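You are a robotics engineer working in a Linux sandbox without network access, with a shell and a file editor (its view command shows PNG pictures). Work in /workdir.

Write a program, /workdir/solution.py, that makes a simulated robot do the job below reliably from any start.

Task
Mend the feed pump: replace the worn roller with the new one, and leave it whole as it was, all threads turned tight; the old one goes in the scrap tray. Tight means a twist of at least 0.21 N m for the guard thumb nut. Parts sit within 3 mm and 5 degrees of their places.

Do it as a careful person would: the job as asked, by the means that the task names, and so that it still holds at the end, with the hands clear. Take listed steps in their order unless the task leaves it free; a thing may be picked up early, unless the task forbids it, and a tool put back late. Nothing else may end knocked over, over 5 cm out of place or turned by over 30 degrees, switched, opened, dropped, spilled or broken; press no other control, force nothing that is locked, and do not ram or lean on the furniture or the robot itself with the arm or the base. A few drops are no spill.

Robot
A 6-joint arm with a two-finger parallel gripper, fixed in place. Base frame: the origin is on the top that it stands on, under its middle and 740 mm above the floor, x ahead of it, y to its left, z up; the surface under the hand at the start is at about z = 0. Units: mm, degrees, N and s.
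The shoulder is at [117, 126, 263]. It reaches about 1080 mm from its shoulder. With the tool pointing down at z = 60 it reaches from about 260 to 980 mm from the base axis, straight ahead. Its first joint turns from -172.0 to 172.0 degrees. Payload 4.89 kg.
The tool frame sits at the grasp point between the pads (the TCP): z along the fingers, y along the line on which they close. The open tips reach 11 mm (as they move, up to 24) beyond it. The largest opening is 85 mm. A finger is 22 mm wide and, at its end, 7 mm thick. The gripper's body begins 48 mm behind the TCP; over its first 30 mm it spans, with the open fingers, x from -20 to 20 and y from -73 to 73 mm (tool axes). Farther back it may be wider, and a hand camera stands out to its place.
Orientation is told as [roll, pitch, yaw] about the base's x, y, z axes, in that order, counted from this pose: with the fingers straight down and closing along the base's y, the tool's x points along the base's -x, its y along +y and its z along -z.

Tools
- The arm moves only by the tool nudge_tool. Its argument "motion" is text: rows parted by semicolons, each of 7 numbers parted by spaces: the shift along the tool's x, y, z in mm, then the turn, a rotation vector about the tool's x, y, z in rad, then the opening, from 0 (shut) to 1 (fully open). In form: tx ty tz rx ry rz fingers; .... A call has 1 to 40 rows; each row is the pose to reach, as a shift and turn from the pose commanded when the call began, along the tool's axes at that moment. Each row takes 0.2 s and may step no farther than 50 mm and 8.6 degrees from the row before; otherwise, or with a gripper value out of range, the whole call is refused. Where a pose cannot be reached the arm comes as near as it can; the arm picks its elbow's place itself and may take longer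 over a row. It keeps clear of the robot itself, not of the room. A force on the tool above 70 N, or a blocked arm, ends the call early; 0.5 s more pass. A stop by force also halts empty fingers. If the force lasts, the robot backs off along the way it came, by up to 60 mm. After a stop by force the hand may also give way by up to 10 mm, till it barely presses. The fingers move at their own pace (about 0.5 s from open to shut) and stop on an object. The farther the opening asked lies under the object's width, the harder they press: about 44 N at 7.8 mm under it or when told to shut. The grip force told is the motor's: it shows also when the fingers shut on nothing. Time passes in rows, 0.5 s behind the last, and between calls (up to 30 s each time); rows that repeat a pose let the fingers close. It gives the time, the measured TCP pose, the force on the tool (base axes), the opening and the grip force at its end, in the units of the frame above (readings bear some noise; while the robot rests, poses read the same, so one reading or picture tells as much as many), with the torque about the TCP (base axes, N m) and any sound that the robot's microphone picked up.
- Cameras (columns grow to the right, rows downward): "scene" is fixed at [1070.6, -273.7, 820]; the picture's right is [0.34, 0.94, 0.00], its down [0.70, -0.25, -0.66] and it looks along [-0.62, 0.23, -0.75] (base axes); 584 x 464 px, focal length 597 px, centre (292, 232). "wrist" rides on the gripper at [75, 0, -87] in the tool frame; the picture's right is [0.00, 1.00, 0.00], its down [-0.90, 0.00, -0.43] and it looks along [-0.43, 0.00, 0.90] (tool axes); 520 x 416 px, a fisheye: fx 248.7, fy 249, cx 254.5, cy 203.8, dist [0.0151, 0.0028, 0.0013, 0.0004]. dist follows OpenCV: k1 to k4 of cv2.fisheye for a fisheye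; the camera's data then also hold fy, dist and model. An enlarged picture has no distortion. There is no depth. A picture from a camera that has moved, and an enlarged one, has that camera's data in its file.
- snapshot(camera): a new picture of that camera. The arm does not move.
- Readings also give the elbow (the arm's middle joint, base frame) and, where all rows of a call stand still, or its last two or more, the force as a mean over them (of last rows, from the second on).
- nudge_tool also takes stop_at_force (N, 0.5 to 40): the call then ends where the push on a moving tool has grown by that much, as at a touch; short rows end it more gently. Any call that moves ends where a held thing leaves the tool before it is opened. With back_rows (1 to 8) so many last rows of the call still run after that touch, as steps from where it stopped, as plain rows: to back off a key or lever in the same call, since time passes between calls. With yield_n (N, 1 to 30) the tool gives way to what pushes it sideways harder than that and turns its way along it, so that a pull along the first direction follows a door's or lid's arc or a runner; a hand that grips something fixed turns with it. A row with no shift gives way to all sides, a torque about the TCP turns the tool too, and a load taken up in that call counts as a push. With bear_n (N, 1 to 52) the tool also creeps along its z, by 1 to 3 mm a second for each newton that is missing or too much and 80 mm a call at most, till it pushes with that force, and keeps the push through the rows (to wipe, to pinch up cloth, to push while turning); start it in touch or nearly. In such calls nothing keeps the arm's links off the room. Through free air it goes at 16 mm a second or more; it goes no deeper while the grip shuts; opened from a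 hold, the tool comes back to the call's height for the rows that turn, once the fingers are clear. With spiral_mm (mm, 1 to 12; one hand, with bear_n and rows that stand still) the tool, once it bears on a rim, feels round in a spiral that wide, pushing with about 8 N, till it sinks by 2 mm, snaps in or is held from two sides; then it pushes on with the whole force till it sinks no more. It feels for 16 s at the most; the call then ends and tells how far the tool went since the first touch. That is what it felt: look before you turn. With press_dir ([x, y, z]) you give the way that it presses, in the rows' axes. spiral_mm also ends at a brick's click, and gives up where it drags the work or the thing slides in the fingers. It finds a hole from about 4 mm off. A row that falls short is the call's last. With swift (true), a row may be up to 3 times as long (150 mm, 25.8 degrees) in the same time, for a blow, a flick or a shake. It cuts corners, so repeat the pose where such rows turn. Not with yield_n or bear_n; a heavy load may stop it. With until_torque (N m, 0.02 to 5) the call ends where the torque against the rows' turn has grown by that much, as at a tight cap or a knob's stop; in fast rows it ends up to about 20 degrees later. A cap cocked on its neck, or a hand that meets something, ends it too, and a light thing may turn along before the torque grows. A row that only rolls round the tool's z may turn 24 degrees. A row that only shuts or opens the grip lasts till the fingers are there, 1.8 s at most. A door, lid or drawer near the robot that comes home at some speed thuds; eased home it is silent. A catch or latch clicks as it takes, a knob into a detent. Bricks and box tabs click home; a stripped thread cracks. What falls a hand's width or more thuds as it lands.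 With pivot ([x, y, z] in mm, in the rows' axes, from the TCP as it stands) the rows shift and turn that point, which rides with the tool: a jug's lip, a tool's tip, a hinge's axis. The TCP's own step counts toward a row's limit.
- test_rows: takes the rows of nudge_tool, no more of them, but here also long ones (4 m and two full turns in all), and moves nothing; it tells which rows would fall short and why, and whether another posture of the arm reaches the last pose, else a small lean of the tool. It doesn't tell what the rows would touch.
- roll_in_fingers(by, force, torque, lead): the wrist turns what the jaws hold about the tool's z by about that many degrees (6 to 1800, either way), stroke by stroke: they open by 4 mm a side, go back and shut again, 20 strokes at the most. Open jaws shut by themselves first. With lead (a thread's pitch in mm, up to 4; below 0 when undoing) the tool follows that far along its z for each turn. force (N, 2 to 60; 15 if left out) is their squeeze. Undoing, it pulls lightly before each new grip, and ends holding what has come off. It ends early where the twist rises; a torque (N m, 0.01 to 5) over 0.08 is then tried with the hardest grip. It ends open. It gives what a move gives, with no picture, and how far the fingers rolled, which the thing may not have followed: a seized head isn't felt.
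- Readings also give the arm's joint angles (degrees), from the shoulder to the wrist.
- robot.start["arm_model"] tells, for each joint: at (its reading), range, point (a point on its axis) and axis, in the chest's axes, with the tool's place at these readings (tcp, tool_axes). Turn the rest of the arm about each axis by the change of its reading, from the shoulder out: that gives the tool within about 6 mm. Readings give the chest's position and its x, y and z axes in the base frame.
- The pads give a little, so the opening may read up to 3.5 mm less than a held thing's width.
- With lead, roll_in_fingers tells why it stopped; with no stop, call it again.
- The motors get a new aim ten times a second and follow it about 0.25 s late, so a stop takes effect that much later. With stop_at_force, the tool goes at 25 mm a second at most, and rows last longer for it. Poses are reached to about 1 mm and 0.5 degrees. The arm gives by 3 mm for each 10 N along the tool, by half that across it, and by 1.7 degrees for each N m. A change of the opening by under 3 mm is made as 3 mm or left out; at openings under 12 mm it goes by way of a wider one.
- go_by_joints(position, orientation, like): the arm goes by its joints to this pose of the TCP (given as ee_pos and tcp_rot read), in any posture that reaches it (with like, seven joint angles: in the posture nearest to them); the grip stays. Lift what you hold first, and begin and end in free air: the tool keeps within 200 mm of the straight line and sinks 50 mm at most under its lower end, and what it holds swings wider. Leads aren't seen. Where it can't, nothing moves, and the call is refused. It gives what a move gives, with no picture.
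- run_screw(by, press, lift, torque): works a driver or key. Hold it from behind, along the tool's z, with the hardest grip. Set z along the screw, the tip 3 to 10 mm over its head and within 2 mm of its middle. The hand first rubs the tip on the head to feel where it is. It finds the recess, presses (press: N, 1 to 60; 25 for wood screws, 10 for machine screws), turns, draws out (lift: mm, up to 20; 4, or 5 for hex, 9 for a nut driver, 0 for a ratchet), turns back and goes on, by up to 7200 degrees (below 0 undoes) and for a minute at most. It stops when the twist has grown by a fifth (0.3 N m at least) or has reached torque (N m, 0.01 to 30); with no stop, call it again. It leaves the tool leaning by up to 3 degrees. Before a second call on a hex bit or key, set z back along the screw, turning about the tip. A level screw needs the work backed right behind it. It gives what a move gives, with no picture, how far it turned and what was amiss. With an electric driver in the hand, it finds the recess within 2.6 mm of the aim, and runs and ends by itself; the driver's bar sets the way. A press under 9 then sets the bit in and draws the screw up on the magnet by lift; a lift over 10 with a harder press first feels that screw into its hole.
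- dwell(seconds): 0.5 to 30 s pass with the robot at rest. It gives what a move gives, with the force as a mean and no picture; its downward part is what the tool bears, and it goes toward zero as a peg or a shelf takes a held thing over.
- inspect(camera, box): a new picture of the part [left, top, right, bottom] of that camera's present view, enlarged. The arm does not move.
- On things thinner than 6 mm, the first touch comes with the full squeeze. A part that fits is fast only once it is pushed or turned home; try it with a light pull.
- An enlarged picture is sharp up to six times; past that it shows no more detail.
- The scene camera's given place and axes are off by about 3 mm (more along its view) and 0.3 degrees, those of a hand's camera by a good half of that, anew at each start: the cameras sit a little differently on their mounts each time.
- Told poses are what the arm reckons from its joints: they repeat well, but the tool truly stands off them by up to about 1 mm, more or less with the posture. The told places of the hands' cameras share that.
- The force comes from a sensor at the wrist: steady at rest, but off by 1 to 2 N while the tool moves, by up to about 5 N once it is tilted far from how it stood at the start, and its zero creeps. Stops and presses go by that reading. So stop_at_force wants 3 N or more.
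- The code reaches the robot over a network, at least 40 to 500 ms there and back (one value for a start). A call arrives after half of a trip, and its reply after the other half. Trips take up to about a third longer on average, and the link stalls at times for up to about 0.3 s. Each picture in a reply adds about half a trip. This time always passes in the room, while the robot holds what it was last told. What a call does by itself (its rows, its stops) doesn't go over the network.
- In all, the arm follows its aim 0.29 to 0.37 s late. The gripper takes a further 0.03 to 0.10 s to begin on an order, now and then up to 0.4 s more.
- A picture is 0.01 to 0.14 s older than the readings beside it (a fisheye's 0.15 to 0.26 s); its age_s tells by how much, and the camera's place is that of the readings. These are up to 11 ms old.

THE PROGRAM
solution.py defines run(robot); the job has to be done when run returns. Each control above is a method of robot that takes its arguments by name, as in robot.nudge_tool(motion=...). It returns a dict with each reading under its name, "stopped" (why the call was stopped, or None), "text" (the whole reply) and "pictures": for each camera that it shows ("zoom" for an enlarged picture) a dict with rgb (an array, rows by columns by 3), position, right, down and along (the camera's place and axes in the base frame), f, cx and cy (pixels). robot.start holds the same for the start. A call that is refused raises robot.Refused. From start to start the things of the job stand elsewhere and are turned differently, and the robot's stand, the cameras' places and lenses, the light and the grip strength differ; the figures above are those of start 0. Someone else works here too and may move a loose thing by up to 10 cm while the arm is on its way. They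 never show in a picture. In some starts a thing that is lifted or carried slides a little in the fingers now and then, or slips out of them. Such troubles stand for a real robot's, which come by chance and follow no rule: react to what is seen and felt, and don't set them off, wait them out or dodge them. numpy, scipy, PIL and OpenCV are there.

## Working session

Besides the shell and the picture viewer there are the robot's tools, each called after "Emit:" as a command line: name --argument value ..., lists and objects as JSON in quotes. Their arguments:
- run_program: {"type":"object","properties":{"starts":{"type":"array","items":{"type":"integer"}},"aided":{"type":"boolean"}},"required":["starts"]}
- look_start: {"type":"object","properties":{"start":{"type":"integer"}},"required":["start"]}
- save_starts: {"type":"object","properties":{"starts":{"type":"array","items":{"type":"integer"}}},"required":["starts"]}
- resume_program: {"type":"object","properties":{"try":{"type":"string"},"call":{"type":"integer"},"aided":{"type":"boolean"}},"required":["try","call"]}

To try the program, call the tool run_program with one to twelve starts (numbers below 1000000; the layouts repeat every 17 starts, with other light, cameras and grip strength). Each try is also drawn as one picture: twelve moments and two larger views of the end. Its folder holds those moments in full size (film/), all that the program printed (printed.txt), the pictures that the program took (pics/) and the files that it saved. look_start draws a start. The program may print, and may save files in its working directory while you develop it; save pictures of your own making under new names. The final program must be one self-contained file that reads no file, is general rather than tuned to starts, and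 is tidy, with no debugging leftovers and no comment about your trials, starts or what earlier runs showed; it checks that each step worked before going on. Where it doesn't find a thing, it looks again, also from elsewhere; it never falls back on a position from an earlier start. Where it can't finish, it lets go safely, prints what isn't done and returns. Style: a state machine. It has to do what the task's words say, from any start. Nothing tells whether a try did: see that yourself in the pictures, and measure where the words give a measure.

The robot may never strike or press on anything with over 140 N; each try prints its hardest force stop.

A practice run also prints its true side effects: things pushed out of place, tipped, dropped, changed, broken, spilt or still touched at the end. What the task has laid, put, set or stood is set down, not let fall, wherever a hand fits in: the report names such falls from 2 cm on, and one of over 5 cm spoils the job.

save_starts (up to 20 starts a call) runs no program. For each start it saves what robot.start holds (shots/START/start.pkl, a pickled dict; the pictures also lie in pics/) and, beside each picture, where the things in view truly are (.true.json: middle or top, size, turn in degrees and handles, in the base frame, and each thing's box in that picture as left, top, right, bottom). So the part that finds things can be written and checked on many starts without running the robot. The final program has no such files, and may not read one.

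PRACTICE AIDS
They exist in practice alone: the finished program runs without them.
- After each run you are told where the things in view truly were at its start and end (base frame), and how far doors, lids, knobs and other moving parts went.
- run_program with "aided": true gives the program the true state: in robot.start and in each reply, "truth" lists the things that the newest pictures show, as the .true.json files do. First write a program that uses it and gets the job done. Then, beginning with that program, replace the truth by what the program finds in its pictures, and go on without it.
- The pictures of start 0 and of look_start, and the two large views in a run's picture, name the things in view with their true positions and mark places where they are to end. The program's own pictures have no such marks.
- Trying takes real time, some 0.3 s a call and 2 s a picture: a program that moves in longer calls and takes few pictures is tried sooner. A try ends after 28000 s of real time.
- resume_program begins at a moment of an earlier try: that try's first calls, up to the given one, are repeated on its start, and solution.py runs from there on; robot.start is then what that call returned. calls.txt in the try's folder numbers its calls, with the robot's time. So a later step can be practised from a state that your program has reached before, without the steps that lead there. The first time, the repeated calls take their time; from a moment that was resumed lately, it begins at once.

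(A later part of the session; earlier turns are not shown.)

```bash
cd /workdir; md5sum solution.py; wc -l src/*.py; cat /tmp/g.py; grep -n "def " src/g_job.py
```

```text
2c7500bb3f7d465ad52c0991e0620dec  solution.py
  104 src/a_head.py
  132 src/b_shapes.py
  283 src/c_view.py
  283 src/d_things.py
  242 src/e_arm.py
  434 src/f_worker.py
  411 src/g_job.py
 1889 total
import sys,os,time; sys.path.insert(0,'/workdir/dev')
from io_ import *
import lib as L
T={}
ids=sorted(int(d) for d in os.listdir('/workdir/shots') if d.isdigit())
for i in ids:
    for t in truth(i):
        if t['name']=='feed pump drive': T[i%17]=np.array(t['centre'][:2])
for i in ids:
    st=start(i); job=L.Job(Fake(st)); b=job.bench; solids=job.shape_of(job.pump); out=[]; t0=time.time()
    for name,v in (('s',L.View(st['pictures']['scene'],st)),('w',job.arm.lens)):
        for x,y,yaw in b.blobs(v,job.pump,[],L.DECK_Z):
            m,sc=L.search([v],solids,L.spun(L.flat(x,y,0,yaw),[q+d for q in (0,90) for d in (-10,-5,0,5,10)]),40,whole=True)
            out.append('%s err %3.0f>%3.0f sc %.2f'%(name,np.linalg.norm((x,y)-T[i%17]),np.linalg.norm(m[:2,3]-T[i%17]),sc))
    print(i,i%17,'hand %3.0f'%np.linalg.norm(st['ee_pos'][:2]-T[i%17]),' | '.join(out),'%.1fs'%(time.time()-t0),flush=True)
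12:    def __init__(self, robot):
21:    def survey(self):
37:    def calibrate(self):
50:    def find_again(self):
66:    def tell_worn(self):
85:    def choose(self):
104:    def release(self):
110:    def grip_nut(self, angle):
117:    def swing_back(self, axis, angle, z):
124:    def stroke(self, start, angle, roll=23.0):
130:    def unscrew(self):
151:    def lift_off(self):
167:    def park(self):
174:    def scrap(self):
192:    def fetch(self):
205:    def seat_for_tool(self, turned):
215:    def above_seat(self):
219:    def plan_fitting(self):
232:    def lower_onto_seat(self):
246:    def slip_on(self):
270:    def grip_anew(self):
278:    def screw_on(self):
293:    def tighten(self):
309:    def check_seat(self):
326:    def look_over(self):
337:    def finish(self):
344:    def retrieve(self):
353:    def push_free(self):
365:    def give_up(self):
378:    def put_aside(self):
382:    def let_go_below(self):
388:    def withdraw(self):
391:    def run(self):
410:def run(robot):
```

```bash
cd /workdir; sed -n 1,200p src/g_job.py
```

```text
# ---------------------------------------------------------------- the job

PITCH = 1.25
THREAD = 8.0  # how high a nut sits over its seat at the start of the thread
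TIGHT = 0.40  # N m, with a margin over what is asked
MOST_VISITS = 14  # of one state for one part


class Job(Worker):
    """The state machine. Each state does one step, checks it and returns the next state."""

    def __init__(self, robot):
        super().__init__(robot)
        self.to_remove = [*self.nuts, self.guard, self.spider, self.worn]
        self.to_fit = [self.new, self.spider, self.guard, *self.nuts]
        self.surveyed = False
        self.sought = None  # the thing that has to be found again

    # ---- finding

    def survey(self):
        """Find the pump, the tray and the new roller, and map the free places."""
        start, bench = self.robot.start, self.bench
        views = [View(start["pictures"]["scene"], start)]
        rough = bench.blobs(views[0], self.pump, [], DECK_Z) + bench.blobs(self.arm.lens, self.pump, [], DECK_Z)
        missing = [self.pump, self.tray, self.new]
        for view in self.overviews(np.array(rough[0][:2]) if rough else self.arm.aim[:2, 3]):
            views.append(view)
            missing = [thing for thing in missing if not self.spot(thing, view)]
            if len(views) > 3:
                bench.observe(views, self.known())
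                if not missing:
                    return self.calibrate
        print("not found yet:", ", ".join(thing.name for thing in missing))
        return self.survey

    def calibrate(self):
        """Look at the pump from three sides, which tells how the hand camera really sits."""
        arm, pump, solids = self.arm, self.pump, self.shape_of(self.pump)
        views = self.from_three_sides(pump, pump.pose, 14)
        near = search(views[:1], solids, [pump.pose], 8)[0]
        fit = Fit(views, solids, near, mount=arm.mount, reaches=(10, 8, 6, 4, 3, 2, 2))
        either_way = (fit.pose, fit.pose @ flat(0, 0, 0, 180))
        pump.pose = max(either_way, key=lambda m: Fit(views, solids, m, reaches=(2,)).match)
        if min(agreement([view], solids, pump.pose) for view in views) < GOOD_MATCH:
            return self.survey
        arm.mount, self.surveyed = fit.mount, True
        return self.choose

    def find_again(self):
        """Search for a thing that is not where it was: near there first, then all over the bench."""
        thing = self.pump if self.sought in self.parts and self.sought.fitted else self.sought
        loose, last = thing in self.parts, thing.pose[:3, 3]
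        for middle, under in ((last, self.pump), (self.pump.pose[:3, 3], self.tray)):
            for k, view in enumerate(self.overviews(middle)):
                if self.spot_fallen(thing, view) if loose else self.spot(thing, view):
                    self.bench.observe([view], self.known(), around=thing.pose[:3, 3])
                    return self.choose
                if loose and k == 2 and self.comb(thing, under):
                    seat = self.pump.pose @ thing.seat
                    if thing in self.nuts and apart(thing.pose, seat) < 3 and tilt_of(thing.pose) < 5:
                        thing.fitted, thing.lift = True, thing.pose[2, 3] - NUT_Z
                    return self.choose
        return self.find_again

    def tell_worn(self):
        """See which of the three rollers is the brown one."""
        arm, pump = self.arm, self.pump
        arm.through(self.way_to(pointing_down((*pump.pose[:2, 3], CARRY_Z), yaw_of(arm.aim))), 60)
        self.look_again(pump)
        view, warmth = self.close_up(pump, pump.pose), []
        for pin in PINS:
            face = [(*np.add(pin, polar(7, a)), SPIDER_Z) for a in range(0, 360, 20)]
            red, _, blue = np.median(view.read(view.rgb, view.project(apply(pump.pose, face))), axis=0)
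            warmth.append(math.log((red + 8) / (blue + 8)))
        *sound, worn = np.argsort(warmth)
        if warmth[worn] - warmth[sound[1]] < 0.15:
            raise Trouble("no roller looks worn")
        self.worn.seat = self.new.seat = flat(*PINS[worn], ROLLER_Z, PIN_ANGLES[worn])
        pump.solids = DRIVE + [s for k in sound for s in placed(NEW_ROLLER[:1], flat(*PINS[k], ROLLER_Z))]
        return self.choose

    # ---- what comes next

    def choose(self):
        """Pick the next step from what is still to do."""
        if not self.to_remove and not self.to_fit:
            return self.look_over
        part = self.part = (self.to_remove or self.to_fit)[0]
        if self.in_hand is not None:
            if part.fitted:
                return self.release
            if part is self.worn:
                return self.scrap
            return self.slip_on if not self.to_remove and self.held_plainly() else self.park
        if not part.fitted:
            return self.fetch
        if not self.to_remove:
            return self.screw_on if part in self.nuts else self.check_seat
        if part.seat is None:
            return self.tell_worn
        return self.unscrew if part in self.nuts else self.lift_off

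    def release(self):
        self.let_go()
        return self.choose

    # ---- taking apart

    def grip_nut(self, angle):
        """Take hold of the nut on its stud, with the wrist at this angle."""
        nut = self.part
        self.known()
        self.reach_for(nut, self.arm.with_wrist(nut.pose @ nut.plain_holds()[0], angle))
        self.take_hold(nut)

    def swing_back(self, axis, angle, z):
        """Rows that open the fingers, turn the wrist to an angle at a height, and shut them again."""
        arm, wide = self.arm, 38.0
        here = pointing_down((*axis, z), yaw_of(arm.aim))
        back = arm.leg(here, arm.with_wrist(here, angle))
        return [(here, 0), (here, wide)] + [(m, wide) for m in back + back[-1:]] + [(back[-1], 0)]

    def stroke(self, start, angle, roll=23.0):
        """Rows that turn a held nut till the wrist is at an angle, following its thread."""
        end = self.arm.with_wrist(start, angle)
        spin = self.arm.spin(start, end)
        return [(m, 0) for m in self.arm.leg(start, shifted(end, PITCH * spin / 360 * UP), spin=spin, roll=roll)]

    def unscrew(self):
        """Turn a nut off stroke by stroke; a light pull after each tells whether it is free."""
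        arm, nut = self.arm, self.part
        self.grip_nut(WRIST_LIMIT)
        axis, rows = arm.aim[:2, 3], []
        for _ in range(14):
            rows += self.stroke(rows[-1][0] if rows else arm.aim, -WRIST_LIMIT)
            level = rows[-1][0][2, 3]
            stopped = arm.follow(rows + [(shifted(rows[-1][0], 2.2 * UP), 0)] * 2)
            arm.check_grip(stopped)
            if stopped:
                break
            if arm.tool[2, 3] > level + 1.3:
                nut.fitted, nut.pose = False, None
                if not arm.feel(14 * UP, 9):
                    return self.park
                nut.fitted = True
            rows = self.swing_back(axis, WRIST_LIMIT, level)
        self.let_go()
        raise Trouble("the %s does not come off" % nut.name)

    def lift_off(self):
        """Draw the guard, the spider or the worn roller off its studs or pins."""
        part = self.part
        self.known()
        grasp = self.plan_grasp(part)
        if grasp is None:
            raise Trouble("the fingers cannot get at the %s" % part.name)
        self.reach_for(part, grasp)
        self.take_hold(part)
        part.fitted, part.pose, part.first_hold = False, None, yaw_of(np.linalg.inv(self.in_hand))
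        if self.arm.feel((part.travel + 4) * UP, 15):
            self.let_go()
            part.fitted = True
            raise Trouble("the %s sticks" % part.name)
        return self.choose

    def park(self):
        """Set the held part down, for later or to take it anew."""
        self.put_down()
        if self.part in self.to_remove and self.part is not self.worn and tilt_of(self.part.pose) < 1:
            self.to_remove.remove(self.part)
        return self.choose

    def scrap(self):
        """Set the worn roller down in the middle of the tray."""
        arm, part, tray = self.arm, self.part, self.tray
        tools = tray.pose @ np.array(spun(self.hanging(TRAY_Z), range(0, 360, 15)))
        place = self.roomiest(tools, part.opening, self.room(but=tray))
        if place is None:
            raise Trouble("the tray is out of reach")
        over_tray = np.linalg.inv(tray.pose) @ place
        arm.through(self.way_to(at_height(place, CARRY_Z)))
        self.look_again(tray, 14)
        arm.move(shifted(tray.pose @ over_tray, 40 * UP))
        self.look_again(tray)
        self.set_down(TRAY_Z)
        self.to_remove.remove(part)
        return self.choose

    # ---- putting together

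    def fetch(self):
        """Pick a loose part up."""
        part, grasp = self.part, self.plan_grasp(self.part)
        if grasp is None:
            return self.push_free
        self.reach_for(part, grasp)
        self.take_hold(part)
        raised, part.pose = part.lowest(part.pose) > 2, None
        if raised and self.arm.feel((part.travel + 4) * UP, 15):
```

```bash
cd /workdir; sed -n 200,420p src/g_job.py
```

```text
        if raised and self.arm.feel((part.travel + 4) * UP, 15):
            self.let_go()
            raise Missing(part)
        return self.choose

    def seat_for_tool(self, turned):
        """The tool pose that puts the held part on its seat, with the tool turned about this far on the pump."""
        part = self.part
        seat = self.pump.pose @ part.seat
        yaw = yaw_of(self.pump.pose) + turned
        if part.period:
            yaw -= wrap(yaw_of(pointing_down((0, 0, 0), yaw) @ self.in_hand) - yaw_of(seat), part.period)
        tool = pointing_down((0, 0, 0), yaw)
        return shifted(tool, seat[:3, 3] - (tool @ self.in_hand)[:3, 3])

    def above_seat(self):
        """How high the held part's foot is over its seat."""
        return (self.arm.tool @ self.in_hand)[2, 3] - self.part.seat[2, 3]

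    def plan_fitting(self):
        """The tool's pose that fits the held part, turned as it was before if that can be."""
        arm, part = self.arm, self.part
        seat = self.pump.pose @ part.seat
        if part in self.nuts:
            return arm.with_wrist(seat @ part.plain_holds()[0], -WRIST_LIMIT)
        holds = part.plain_holds(None if part.period else (0, 180))
        as_before = [part.period and abs(wrap(yaw_of(hold @ self.in_hand))) < 30 for hold in holds]
        tool = self.roomiest(seat @ holds, part.opening, self.room(wary=False), 100.0 * np.array(as_before, bool))
        if tool is None:
            raise Trouble("the fingers cannot get at the seat of the %s" % part.name)
        return tool

    def lower_onto_seat(self):
        """Lower the held part and ease it past its chamfers; tell whether it went on."""
        arm, part = self.arm, self.part
        home = THREAD + 2 if part in self.nuts else 2
        for twist, force in ((0, 5), (1.3, 6), (-2.6, 6)) if part.period else ((0, 5), (0, 9)):
            if twist:
                arm.follow([(arm.aim @ flat(0, 0, 0, twist), 0)])
            arm.feel(-(self.above_seat() + 3) * UP, force, step=3)
            if self.above_seat() > home:
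                self.watch_held()
            if self.above_seat() < home:
                return True
        return False

    def slip_on(self):
        """Put the held part over its pins or studs and lower it; if it won't go, take it anew."""
        arm, part = self.arm, self.part
        first = self.plan_fitting()
        turned = yaw_of(first) - yaw_of(self.pump.pose)
        arm.through(self.way_to(at_height(self.seat_for_tool(turned), max(CARRY_Z, first[2, 3] + part.travel + 14))))
        self.look_again(self.pump)
        arm.move(shifted(self.seat_for_tool(turned), (part.travel + 14) * UP))
        for offset in [(0, 0)] * 2 + [polar(1.6, a) for a in (0, 180, 90, 270)]:
            if not self.watch_held() or not self.held_plainly():
                return self.park
            self.look_again(self.pump, 4)
            arm.settle(shifted(self.seat_for_tool(turned), (*offset, part.travel + 4)))
            if self.lower_onto_seat():
                break
            arm.feel((part.travel + 5 - self.above_seat()) * UP, 15)
        else:
            return self.park
        part.fitted, part.lift = True, 0.0
        if part in self.nuts:
            return self.screw_on
        self.let_go()
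        return self.check_seat

    def grip_anew(self):
        """Let go of the nut on its stud, turn the wrist back and take the nut by its middle."""
        arm, nut = self.arm, self.part
        axis = (self.pump.pose @ nut.seat)[:2, 3]
        rows = self.swing_back(axis, -WRIST_LIMIT, NUT_Z + self.above_seat() + nut.grip_height)
        arm.follow([(arm.aim, rows[1][1])] + rows[1:])
        self.in_hand = pose((0, 0, nut.grip_height), DOWN)

    def screw_on(self):
        """Run the nut down its stud; turning it off the tool's axis would drag the pump."""
        arm, nut = self.arm, self.part
        if self.in_hand is None:
            self.grip_nut(-WRIST_LIMIT)
        elif abs(self.in_hand[0, 3]) > 1.5:
            self.grip_anew()
        arm.move(pointing_down(arm.aim[:3, 3] - 0.6 * UP, yaw_of(arm.aim)))
        for _ in range(12):
            if arm.follow(self.stroke(arm.aim, WRIST_LIMIT, 23 if self.above_seat() > 1.5 else 12), until_torque=0.12):
                return self.tighten
            self.grip_anew()
        self.let_go()
        raise Trouble("the %s does not take the thread" % nut.name)

    def tighten(self):
        """Turn the nut in small steps till the twist, read at rest, is enough."""
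        arm, nut = self.arm, self.part
        arm.check_grip()
        if arm.wrist > WRIST_LIMIT - 50:
            arm.follow(self.swing_back(arm.aim[:2, 3], arm.wrist - 90, arm.aim[2, 3]))
        for _ in range(16):
            step = 6 if arm.twist < TIGHT - 0.2 else 3
            arm.follow([(pose(arm.aim[:3, 3], turn("z", -step) @ arm.aim[:3, :3]), 0)])
            if arm.twist >= TIGHT:
                print("the %s is tight: %.2f N m" % (nut.name, arm.twist))
                self.let_go()
                return self.check_seat
        arm.follow(self.swing_back(arm.aim[:2, 3], -WRIST_LIMIT, arm.aim[2, 3]))
        return self.screw_on

    def check_seat(self):
        """See that the part lies on its seat; if it sits too high, it comes off again."""
        part = self.part
        seat = self.pump.pose @ part.seat
        view = self.close_up(part, seat)
        fit = Fit([view], part.solids, search([view], part.solids, [seat], 10, along=UP)[0],
                  (0.7, 0.7, 2, 0, 0, 3 if part.period else 0), reaches=(6, 4, 3, 2))
        if fit.match < 0.5:
            part.fitted, part.pose, part.lift = False, seat, 0.0
            raise Missing(part)
        part.lift = max(fit.pose[2, 3] - seat[2, 3], 0)
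        if part.lift > 2.5:
            self.to_remove.append(part)
            raise Trouble("the %s sits too high" % part.name)
        self.to_fit.remove(part)
        return self.choose

    def look_over(self):
        """Go over the work once more: the pump is whole, and the worn roller lies in the tray."""
        worn = self.worn
        for thing in (self.pump, self.tray):
            self.hover_over(thing.pose, CLEAR_Z, self.arm.wrist)
            self.look_again(thing)
        if not self.measure(worn, self.close_up(worn, worn.pose), worn.pose, 8) and not self.comb(worn, self.tray):
            self.to_remove.append(worn)
            raise Missing(worn)
        return self.finish

    def finish(self):
        self.withdraw()
        print("The pump is mended.")
        return None

    # ---- when a step fails

    def retrieve(self):
        """Look for a part that has left the fingers."""
        arm, part = self.arm, self.part
        part.fitted, part.pose, self.in_hand = False, arm.tool @ self.in_hand, None
        arm.grip(part.opening - 2)
        arm.rise(CARRY_Z)
        self.sought = part
        return self.find_again

    def push_free(self):
        """Push a part that the fingers cannot get round to a place with more room."""
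        arm, part = self.arm, self.part
        tool, shift = self.plan_push(part)
        arm.through(self.way_to(shifted(tool, 40 * UP)), PUSH_OPENING)
        if not arm.feel(-40 * UP, 5):
            arm.feel(shift, 8)
            part.pose = shifted(part.pose, shift)
        arm.move(shifted(arm.aim, 40 * UP))
        self.sought = part
        return self.find_again

    def give_up(self):
        """Put down what is held, take the hand clear and tell what is left to do."""
        for step in (self.put_aside, self.let_go_below, self.withdraw):
            try:
                step()
            except Exception as trouble:
                print(trouble)
        for part in self.to_remove:
            print("NOT DONE: the %s is not %s" % (part.name, "in the tray" if part is self.worn else "taken off"))
        for part in self.to_fit:
            print("NOT DONE: the %s is not fitted" % part.name)
        return None

    def put_aside(self):
        if self.in_hand is not None and not self.part.fitted:
            self.put_down()

    def let_go_below(self):
        """Lower what is still held onto whatever is under it, and let go."""
        if self.in_hand is not None:
            self.arm.feel(-self.arm.aim[2, 3] * UP, 4)
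            self.let_go()

    def withdraw(self):
        self.arm.rise(CLEAR_Z)

    def run(self):
        state, visits = self.survey, Counter()
        while state:
            visits[state, self.part] += 1
            if visits[state, self.part] > MOST_VISITS * (10 if state == self.choose else 1):
                state = self.give_up
            try:
                state = state()
            except Dropped:
                print("the %s has left the fingers" % self.part.name)
                state = self.retrieve
            except Missing as trouble:
                print(trouble)
                self.sought, state = trouble.thing, self.find_again
            except Exception as trouble:
                print(trouble)
                state = self.choose if self.surveyed else self.survey


def run(robot):
    Job(robot).run()
```

```bash
cd /workdir; cat src/f_worker.py
```

```text
# ---------------------------------------------------------------- looking, planning and handling

CARRY_Z = 192.0  # TCP height at which a held part clears the studs
CLEAR_Z = 260.0  # TCP height at which the hand is well clear of the work
HIGH_Z = 380.0  # TCP height over everything on the bench
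PUSH_OPENING = 12.0
GOOD_MATCH = 0.55


class Missing(Trouble):
    """A thing is not where it was last seen."""

    def __init__(self, thing):
        super().__init__("the %s is not where it was" % thing.name)
        self.thing = thing


class Worker:
    """What is known of the bench, and the skills that the steps of the job are made of."""

    def __init__(self, robot):
        self.robot, self.arm, self.bench = robot, Arm(robot), Bench()
        self.pump = Thing("pump", DRIVE, "blue", (9000, 50000), 360)
        self.pump.solids = DRIVE + [s for p in PINS for s in placed(NEW_ROLLER[:1], flat(*p, ROLLER_Z), seen=False)]
        self.tray = Thing("scrap tray", TRAY, "red", (5000, 22000), 180, TRAY_FLOOR)
        self.nuts, self.guard, self.spider, self.worn, self.new = make_parts()
        self.parts = [*self.nuts, self.guard, self.spider, self.worn, self.new]
        self.part = None  # the part being worked on
        self.in_hand = None  # its pose in the tool frame, while it is held

    # ---- what is known

    def known(self, but=None):
        """The things whose places are known."""
        for part in self.parts:
            if part.fitted:
                unknown = self.pump.pose is None or part.seat is None
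                part.pose = None if unknown else shifted(self.pump.pose @ part.seat, part.lift * UP)
        return [t for t in (self.pump, self.tray, *self.parts) if t.pose is not None and t is not but]

    def room(self, but=None, wary=True):
        return Room(self.bench.heights(self.known(but), wary))

    def shape_of(self, thing):
        """A thing's solids; for the pump, with the parts that are on it now."""
        if thing is not self.pump:
            return thing.solids
        solids = list(thing.solids)
        for part in self.parts:
            if part.fitted and part.seat is not None:
                solids += placed([s for s in part.solids if not s.group.startswith("mark")],
                                 shifted(part.seat, part.lift * UP))
        return [Solid(s.points, s.group, s.shade) if s.group == "plate" else s for s in solids]

    # ---- looking

    def without_held(self, view, see_through=False):
        if self.in_hand is None:
            return view
        m = self.arm.tool @ self.in_hand
        return view.without([apply(m, s.points) for s in self.part.solids if s.opaque or not see_through])

    def close_up(self, thing, m, margin=10.0):
        return self.without_held(self.arm.close_up(apply(m, thing.points), margin), see_through=True)

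    def hover_over(self, m, height, angle):
        """Take the open hand over a place, with the wrist at this angle; higher up beside something tall."""
        if self.bench.from_tall(m[:3, 3]) < 80:
            height = Bench.TALL + 25
        self.arm.through(self.way_to(self.arm.with_wrist(pointing_down((*m[:2, 3], height), 0), angle)), FULL_OPENING)

    def from_three_sides(self, thing, m, margin):
        """Close-ups of a thing's place, with the hand camera on three sides of it."""
        views = []
        for angle, height in ((-20, 250), (70, 200), (160, 200)):
            self.hover_over(m, height, angle)
            views.append(self.close_up(thing, m, margin))
        return views

    @staticmethod
    def stands_out(part, view, m):
        """Tell whether something else than the mat shows where a part is thought to be."""
        inside = view.cover([apply(m, s.points) for s in part.solids if s.opaque]) & view.clear
        return inside.any() and view.colours()["mat"][inside].mean() < 0.8

    def on_the_mat(self, thing, view, m):
        """Tell whether an overview shows mat around a thing; the drawings on the leaflet have none around them."""
        inside = view.cover(thing.pieces(m))
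        ring = grown(inside, 7) & ~grown(inside, 1) & view.clear & ~Bench.covered(view, self.known(but=thing))
        return ring.sum() < 20 or view.colours()["greenish"][ring].mean() > 0.4

    def measure(self, thing, view, m, reach, yaws=(0,)):
        """Fit a thing that stands near the pose m; None if it does not show there."""
        solids = self.shape_of(thing)
        far = m[2, 3] < view.eye[2] - 350
        play = (5, 5, 3 * far, 0, 0, 5 * thing.shows_turns(m))
        fit = Fit([view], solids, search([view], solids, spun(m, yaws), reach)[0], play)
        fit.pose = at_height(fit.pose, m[2, 3])
        good = fit.match > GOOD_MATCH and fit.seen > 0.25
        return fit if good and (thing not in self.parts or self.stands_out(thing, view, fit.pose)) else None

    def make_out(self, part, views, places):
        """Fit a part that lies, any way up, near one of these places (x, y, level)."""
        trials, tints = [], [grown(part.tint(view.colours()), 6) for view in views]
        for level in {place[2] for place in places}:
            tinted = [view.only(tint) for view, tint in zip(self.above(level, views, part), tints)]
            trials += [(*search(tinted, part.solids, poses, 35, whole=True), level)
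                       for place in places if place[2] == level for poses in part.attitudes(place)]
        trials.sort(key=lambda trial: -trial[1])
        return best_of(self.refine(part, views, m, level) for m, _, level in trials[:12])

    def refine(self, part, views, m, level):
        """Fit a part that lies about so on a level; a free tilt has to match clearly better."""
        views, fits = self.above(level, views, part), []
        m = search(views, part.solids, spun(m, range(-6, 7, 3) if part.shows_turns(m) else (0,)), 4)[0]
        resting, free = (4, 4, 6 * (level > TRAY_Z), 0, 0, 8), (4, 4, 6, 12, 12, 8)
        for play, handicap in ((resting, 0), (free, 0.08))[:len(views)]:
            fit = Fit(views, part.solids, m, play, pose(apply(m, part.middle)), reaches=(8, 6, 4, 3, 2, 2))
            fit.match = agreement(views, part.solids, fit.pose) - handicap
            if (fit.match > GOOD_MATCH + 0.07 * (len(views) > 1) and fit.seen > 0.35
                    and part.lowest(fit.pose) > min(level, DECK_Z) - 2
                    and any(self.stands_out(part, view, fit.pose) for view in views)):
                fits.append(fit)
        return best_of(fits)

    def above(self, level, views, part):
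        """These views, less the known things that could hide a part lying on this level."""
        higher = [piece for thing in self.known(but=part) if thing.floor is None or level != TRAY_Z
                  for solid, piece in zip(thing.solids, thing.pieces())
                  if solid.opaque and piece[:, 2].max() > level + 8]
        return [view.without(higher) for view in views]

    def look_again(self, thing, reach=8.0):
        """Measure a thing from where the hand is."""
        turns = (-2, 0, 2) if thing.radius > 50 else (-8, -4, 0, 4, 8) if thing.shows_turns(thing.pose) else (0,)
        fit = self.measure(thing, self.close_up(thing, thing.pose, reach + 4), thing.pose, reach, turns)
        if not fit:
            raise Missing(thing)
        thing.pose = fit.pose

    def look_around(self, place):
        """See that the pump and the tray have not been moved, and map the bench around a place."""
        view = self.without_held(self.arm.snapshot())
        mat = view.colours()["mat"]
        for thing in (self.pump, self.tray):
            inside = ~grown(~view.cover(thing.pieces()[:1]), 3) & view.clear
            if inside.sum() > 400 and mat[inside].mean() > 0.15:
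                raise Missing(thing)
        self.bench.observe([view], self.known(), around=place)

    def likely_places(self, thing, view):
        """The places (x, y, yaw) in an overview that are worth a closer look for a thing."""
        bench, known = self.bench, self.known(but=thing)
        places = bench.blobs(view, thing, known, DECK_Z if thing is self.pump else thing.height * 0.7)[:4]
        specks = bench.specks(view, thing, known)[:3] if thing in self.parts and bench.bare.any() else []
        return places + [(x, y, 0) for x, y in specks if all(math.dist((x, y), place[:2]) > 12 for place in places)]

    def spot(self, thing, view):
        """Look for a thing in an overview that the hand camera has just taken."""
        for x, y, yaw in self.likely_places(thing, view):
            zoom = self.close_up(thing, flat(x, y, 0, yaw), 25)
            if thing.period == 120:
                tries = [(0, range(0, 120, 8))]
            elif thing.period:
                tries = [(yaw + quarter, range(-9, 10, 3)) for quarter in range(0, thing.period, 90)]
            else:
                tries = [(0, (0,))]
            fit = best_of(self.measure(thing, zoom, flat(x, y, 0, yaw), 8 + thing.radius / 6, turns)
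                          for yaw, turns in tries)
            plain = fit and fit.match > GOOD_MATCH + 0.07 and fit.seen > 0.7
            if plain and (thing not in self.parts or self.on_the_mat(thing, view, fit.pose)):
                thing.move_to(fit.pose)
                return True
        return False

    def spot_fallen(self, part, view):
        """Look in such an overview for a part on the mat or on another part, and from nearer to see how it lies."""
        known, top, hints = self.known(but=part), self.bench.top(), []
        for x, y, _ in self.likely_places(part, view):
            levels = {0, *(t.height for t in known if t in self.parts and apart(t.pose, flat(x, y)) < 45
                           and not t.fitted)}
            places = [(x, y, level) for level in levels]
            fit = top[Bench.cells((x, y))] and self.make_out(part, [self.close_up(part, flat(x, y), 35)], places)
            if fit and self.on_the_mat(part, view, fit.pose):
                hints.append(places)
        for places in hints:
            fit = self.make_out(part, self.from_three_sides(part, flat(*places[0]), 35), places)
            if fit:
                part.move_to(fit.pose)
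                return True
        return False

    def comb(self, part, thing):
        """Look for a part that has fallen onto its seat, onto the pump or into the tray."""
        views, fit = self.from_three_sides(thing, thing.pose, 14), None
        spots, levels = [(-30, 0), (30, 0)], [TRAY_Z]
        if thing is self.pump:
            seats = [shifted(thing.pose @ part.seat, lift * UP) for lift in (0, 7)]
            fit = best_of(self.refine(part, views, seat, seat[2, 3]) for seat in seats)
            spots = product((-66, 0, 66), (-35, 35))
            levels = np.arange(DECK_Z + 2, part.seat[2, 3] + part.travel + 7, 13)
        if not fit or fit.match < 0.8:
            places = [(*apply(thing.pose, (x, y, 0))[:2], level) for x, y in spots for level in levels]
            fit = best_of([fit, self.make_out(part, views, places)])
        if fit:
            part.move_to(fit.pose)
        return bool(fit)

    def overviews(self, middle):
        """Take the hand high over the bench, to one place after another, and yield what it sees."""
        arm, heading, out = self.arm, bearing(middle), float(np.linalg.norm(middle[:2]))
        for farther, aside in ((-40, 30), (-110, -170), (170, -30), (-150, 170), (120, 150), (120, -220)):
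            place = self.bench.viewpoint(turn("z", heading) @ (np.clip(out + farther, 350, 800), aside, 0), arm.foot)
            way = arm.route(pointing_down((*place, HIGH_Z), heading), min(HIGH_Z, max(arm.aim[2, 3], 330)))
            if arm.reaches(way):
                arm.through(way, FULL_OPENING if self.in_hand is None else None)
                yield self.without_held(arm.snapshot())

    def watch_held(self):
        """Measure how the part sits in the fingers now; tell whether it shows there."""
        tool = self.arm.tool
        fit = self.fit_held(self.arm.close_up(apply(tool @ self.in_hand, self.part.points), 9))
        if fit.match > GOOD_MATCH:
            self.in_hand = np.linalg.inv(tool) @ fit.pose
        return fit.match > GOOD_MATCH

    def fit_held(self, view):
        """The held part's best fit. It may have slid, turned or tipped, but it stays between the pads."""
        part, pads = self.part, view.tool @ pose((0, 0, tip_reach(self.part.width) - 6))
        play = np.array([2, 0.2, 2, 0, 0, 3 if part.period else 0])
        turns = range(-15, 16, 3) if part is self.spider else (0,)

        def fit_from(slide, tip, play):
            m = pads @ pose((0, 0, slide), turn("y", tip)) @ np.linalg.inv(pads) @ view.tool @ self.in_hand
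            m = search([view], part.solids, spun(m, turns), 4, along=pads[:3, 0])[0]
            return Fit([view], part.solids, m, play, pads, reaches=(6, 4, 3, 2, 2))

        straight = best_of(fit_from(slide, 0, play) for slide in (0, 4, 8, -4))
        tipped = best_of(fit_from(slide, tip, play + (0, 0, 0, 0, 5, 0))
                         for slide in (0, 4) for tip in (0, -8, 8, -16, 16))
        differs = tilt_of(np.linalg.inv(straight.pose) @ tipped.pose) > 3
        return tipped if differs and tipped.match > straight.match + 0.02 else straight

    def held_plainly(self):
        """Tell whether the held part hangs straight and is deep enough in the fingers to be fitted."""
        return tilt_of(self.in_hand) > 176 and self.in_hand[2, 3] < self.part.grip_height + 6.5

    # ---- planning

    def way_to(self, target):
        """The way to a pose, high enough for what stands between."""
        line = np.linspace(self.arm.aim[:3, 3], target[:3, 3], 30)
        return self.arm.route(target, CARRY_Z if self.bench.from_tall(line).min() > 40 else 330)

    def first_in_reach(self, tools, scores):
        """The best of these tool poses that the arm can go to."""
        for k in np.argsort(-scores)[:40]:
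            if scores[k] > -300 and self.arm.reaches(self.way_to(tools[k])):
                return tools[k]
        return None

    def roomiest(self, tools, opening, room, worth=0.0):
        """The best of these tool poses: room for the hand and for its way in counts most."""
        arm, rim = self.arm, hand_rim(opening)
        free = np.minimum(room.beside(apply(tools, np.vstack([rim, rim - (0, 0, 30)]))), arm.wrist_room(room, tools))
        lean = np.degrees(np.arccos(np.clip(-tools[:, 2, 2], -1, 1)))
        scores = worth + np.minimum(free, 25) + 3 * np.minimum(free, 6) - lean / 6 - arm.strain(tools)
        return self.first_in_reach(tools, scores - 1000 * ((free < 1) | (lean > LEANS[1])))

    def plain_holds(self, part):
        """The holds from straight above, and their worth: the part goes back best as it came off."""
        holds = part.plain_holds((0, 180) if part.fitted and not part.period else None)
        same = [part.period and part.first_hold is not None and abs(wrap(yaw_of(hold) - part.first_hold)) < 30
                for hold in holds]
        return holds, 25.0 * np.array(same, bool)

    def plan_grasp(self, part):
        """Where to take a part: from straight above if that can be done, else with a lean, else nowhere."""
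        choices = [lambda: self.plain_holds(part)] * (tilt_of(part.pose) < 4) + [part.leaning_holds] * (not part.fitted)
        for wary in (True, False):
            room = self.room(part, wary)
            for choice in choices:
                holds, worth = choice()
                tools = part.pose @ holds
                knocks = sum(alike(tools, tool) for tool in part.blocked)
                grasp = self.roomiest(tools, part.opening, room, worth - 150 * knocks)
                if grasp is not None:
                    return grasp
        return None

    def plan_push(self, part):
        """How to push a hemmed-in part to where there is more room: the tool's first pose and its shift."""
        room, from_edge = self.room(part, wary=False), Bench.distance(~self.bench.top())
        level, middle = part.lowest(part.pose), apply(part.pose, part.middle)
        body, rim = part.underside(part.pose) + level * UP, hand_rim(PUSH_OPENING)
        lengths, tools, shifts, worth = np.arange(10, 200, 10), [], [], []
        for heading in range(0, 360, 15):
            way = np.array([*polar(1, heading), 0])
            moved = body + np.outer(lengths, way)[:, None]
            free = room.beside(moved)
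            passes = np.minimum.accumulate(free) > min(room.beside(body), 2) - 4
            passes &= from_edge[Bench.cells(moved)].min(axis=1) > 30
            behind = ((middle - body) @ way).max() + 20
            for yaw, lean, aside in product(range(heading, heading + 360, 90), (0, 20, 40), (0, -7, 7, -13, 13)):
                tool = pointing_down(middle - behind * way + aside * np.cross(UP, way), yaw, lean)
                tool = shifted(tool, (level + 4 - apply(tool, rim)[:, 2].min()) * UP)
                hand = room.beside(apply(tool, rim) + np.outer(lengths, way)[:, None])
                gain = np.minimum(free, 35) - lengths / 10 - abs(aside) / 2
                gain[~passes | (np.minimum.accumulate(hand) < 1)] = -999
                tools.append(tool)
                shifts.append((lengths[gain.argmax()] + 8) * way)
                worth.append(2 * gain.max())
        tool = self.roomiest(np.array(tools), PUSH_OPENING, room, np.array(worth))
        if tool is None:
            raise Trouble("the fingers cannot get at the %s" % part.name)
        return tool, shifts[np.abs(np.array(tools) - tool).sum(axis=(1, 2)).argmin()]

    def hanging(self, level):
        """The pose of the tool, pointing down over the origin, that has the held part on this level."""
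        tool = pointing_down((0, 0, 0), 0)
        return at_height(tool, level + max(-self.part.lowest(tool @ self.in_hand), tip_reach(self.part.width) + 1.5))

    def plan_parking(self, part):
        """A free place near the pump for the held part: the tool's pose there."""
        arm, bench, pump = self.arm, self.bench, self.pump.pose[:3, 3]
        (tilt,), (level,) = part.rests(np.linalg.inv(self.in_hand)[None], slack=3)
        if np.isinf(tilt):
            level = self.hanging(0)
        body = part.underside(level @ self.in_hand)
        plain = pointing_down((*body[:, :2].mean(axis=0), part.grip_height), 0)
        rim = np.vstack([apply(level, hand_rim(part.opening)), apply(plain, hand_rim(part.opening)), body])
        room, from_edge = self.room(but=part), Bench.distance(~bench.top())
        places = bench.places[::4, ::4][bench.bare[::4, ::4]]
        out, from_pump = np.linalg.norm(places - arm.foot, axis=1), np.linalg.norm(places - pump[:2], axis=1)
        usable = (out > 320) & (out < 780) & (from_pump < 420) & (room.maps[0][Bench.cells(places)] > 15)
        places, from_pump = places[usable], from_pump[usable]
        line = np.linspace(places, np.tile(pump[:2], (len(places), 1)), 12, axis=1)
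        detour = np.maximum(60 - bench.from_tall(line).min(axis=1), 0)
        tools, scores = [], []
        for yaw in range(0, 360, 15):
            frames = np.tile(flat(0, 0, 0, yaw), (len(places), 1, 1))
            frames[:, :2, 3] = places
            tool = frames @ level
            free = np.min([room.beside(apply(frames, rim)), arm.wrist_room(room, tool),
                           arm.wrist_room(room, frames @ plain)], axis=0)
            edge = from_edge[Bench.cells(apply(frames, body))].min(axis=1)
            score = (np.minimum(free, 30) + 3 * np.minimum(free, 10) + np.minimum(edge, 90) / 5
                     + 2 * np.minimum(edge, 30) - from_pump / 25 - detour / 5 - arm.strain(tool)
                     - 20 * (np.abs(arm.wrist_at(tool)) > WRIST_LIMIT - 20) - 1000 * (np.minimum(free, edge) < 4))
            best = np.argsort(-score)[:3]
            tools += list(tool[best])
            scores += list(score[best])
        place = self.first_in_reach(tools, np.array(scores)) if tools else None
        if place is None:
            raise Trouble("there is no room for the %s" % part.name)
        return place

    # ---- handling

    def reach_for(self, part, grasp):
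        """Bring the open fingers round a part, measuring it on the way."""
        arm, hold = self.arm, np.linalg.inv(part.pose) @ grasp
        lean = lean_of(grasp)
        over = pointing_down((*part.pose[:2, 3], max(CARRY_Z, grasp[2, 3] + 50)), yaw_of(grasp), np.clip(lean, 0, 25))
        arm.through(self.way_to(over), part.opening)
        if part.fitted:
            self.look_again(self.pump)
            self.known()
        else:
            self.look_around(part.pose[:3, 3])
            self.look_again(part, 14)
        short = part.height - part.grip_height + 30 if abs(lean) < 1 else 30
        back = pose((0, 0, -short))
        arm.through(arm.route(part.pose @ hold @ back, over[2, 3]))
        self.look_again(part, 4)
        arm.settle(part.pose @ hold @ back)
        if arm.feel(arm.aim[:3, 2] * short, 6):
            part.blocked.append(grasp)
            arm.move(arm.aim @ back)
            raise Trouble("the hand met something on the way to the %s" % part.name)

    def take_hold(self, part):
        """Shut the fingers on the part and note how it sits in them."""
        arm = self.arm
        arm.grip(0)
        if abs(arm.width - part.width) > 3:
            arm.move(arm.aim, part.opening)
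            arm.move(arm.aim @ pose((0, 0, -30)))
            raise Trouble("the fingers did not close on the %s" % part.name)
        self.in_hand = np.linalg.inv(arm.tool) @ part.pose
        self.in_hand[1, 3] = 0

    def let_go(self):
        part, arm = self.part, self.arm
        part.pose = arm.tool @ self.in_hand
        if part.fitted and part in self.nuts:
            part.lift = max(part.pose[2, 3] - NUT_Z, 0)
        arm.grip(part.opening - 2)
        self.in_hand = None
        arm.move(shifted(arm.aim, 30 * UP))

    def set_down(self, level):
        """Lower the held part till it stands on a top at this level, and let go."""
        arm, part, seen = self.arm, self.part, self.watch_held()
        arm.move(shifted(arm.aim, (level + 12 - part.lowest(arm.tool @ self.in_hand)) * UP))
        for _ in range(3):
            if not arm.feel((level - 5 - part.lowest(arm.tool @ self.in_hand)) * UP, 4, step=2.5):
                raise Trouble("the %s found nothing to stand on" % part.name)
            if part.lowest(arm.tool @ self.in_hand) < level + 2:
                break
            self.watch_held()
            if part.lowest(arm.tool @ self.in_hand) < level + 2:
                break
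        self.let_go()
        if tilt_of(part.pose) < part.rights + 5:
            part.pose = flat(*part.pose[:2, 3], level, yaw_of(part.pose))
        part.pose = shifted(part.pose, (level - part.lowest(part.pose)) * UP)
        if not seen:
            raise Missing(part)

    def put_down(self):
        """Set the held part down on a free place of the bench."""
        arm, part = self.arm, self.part
        for _ in range(4):
            place = self.plan_parking(part)
            arm.through(self.way_to(at_height(place, CARRY_Z)))
            self.look_around(place[:3, 3])
            points = np.vstack([apply(place, hand_rim(part.opening)), part.underside(place @ self.in_hand)])
            if self.room(but=part).beside(points) > 3:
                arm.move(shifted(place, 40 * UP))
                return self.set_down(0)
        raise Trouble("there is no room for the %s" % part.name)
```

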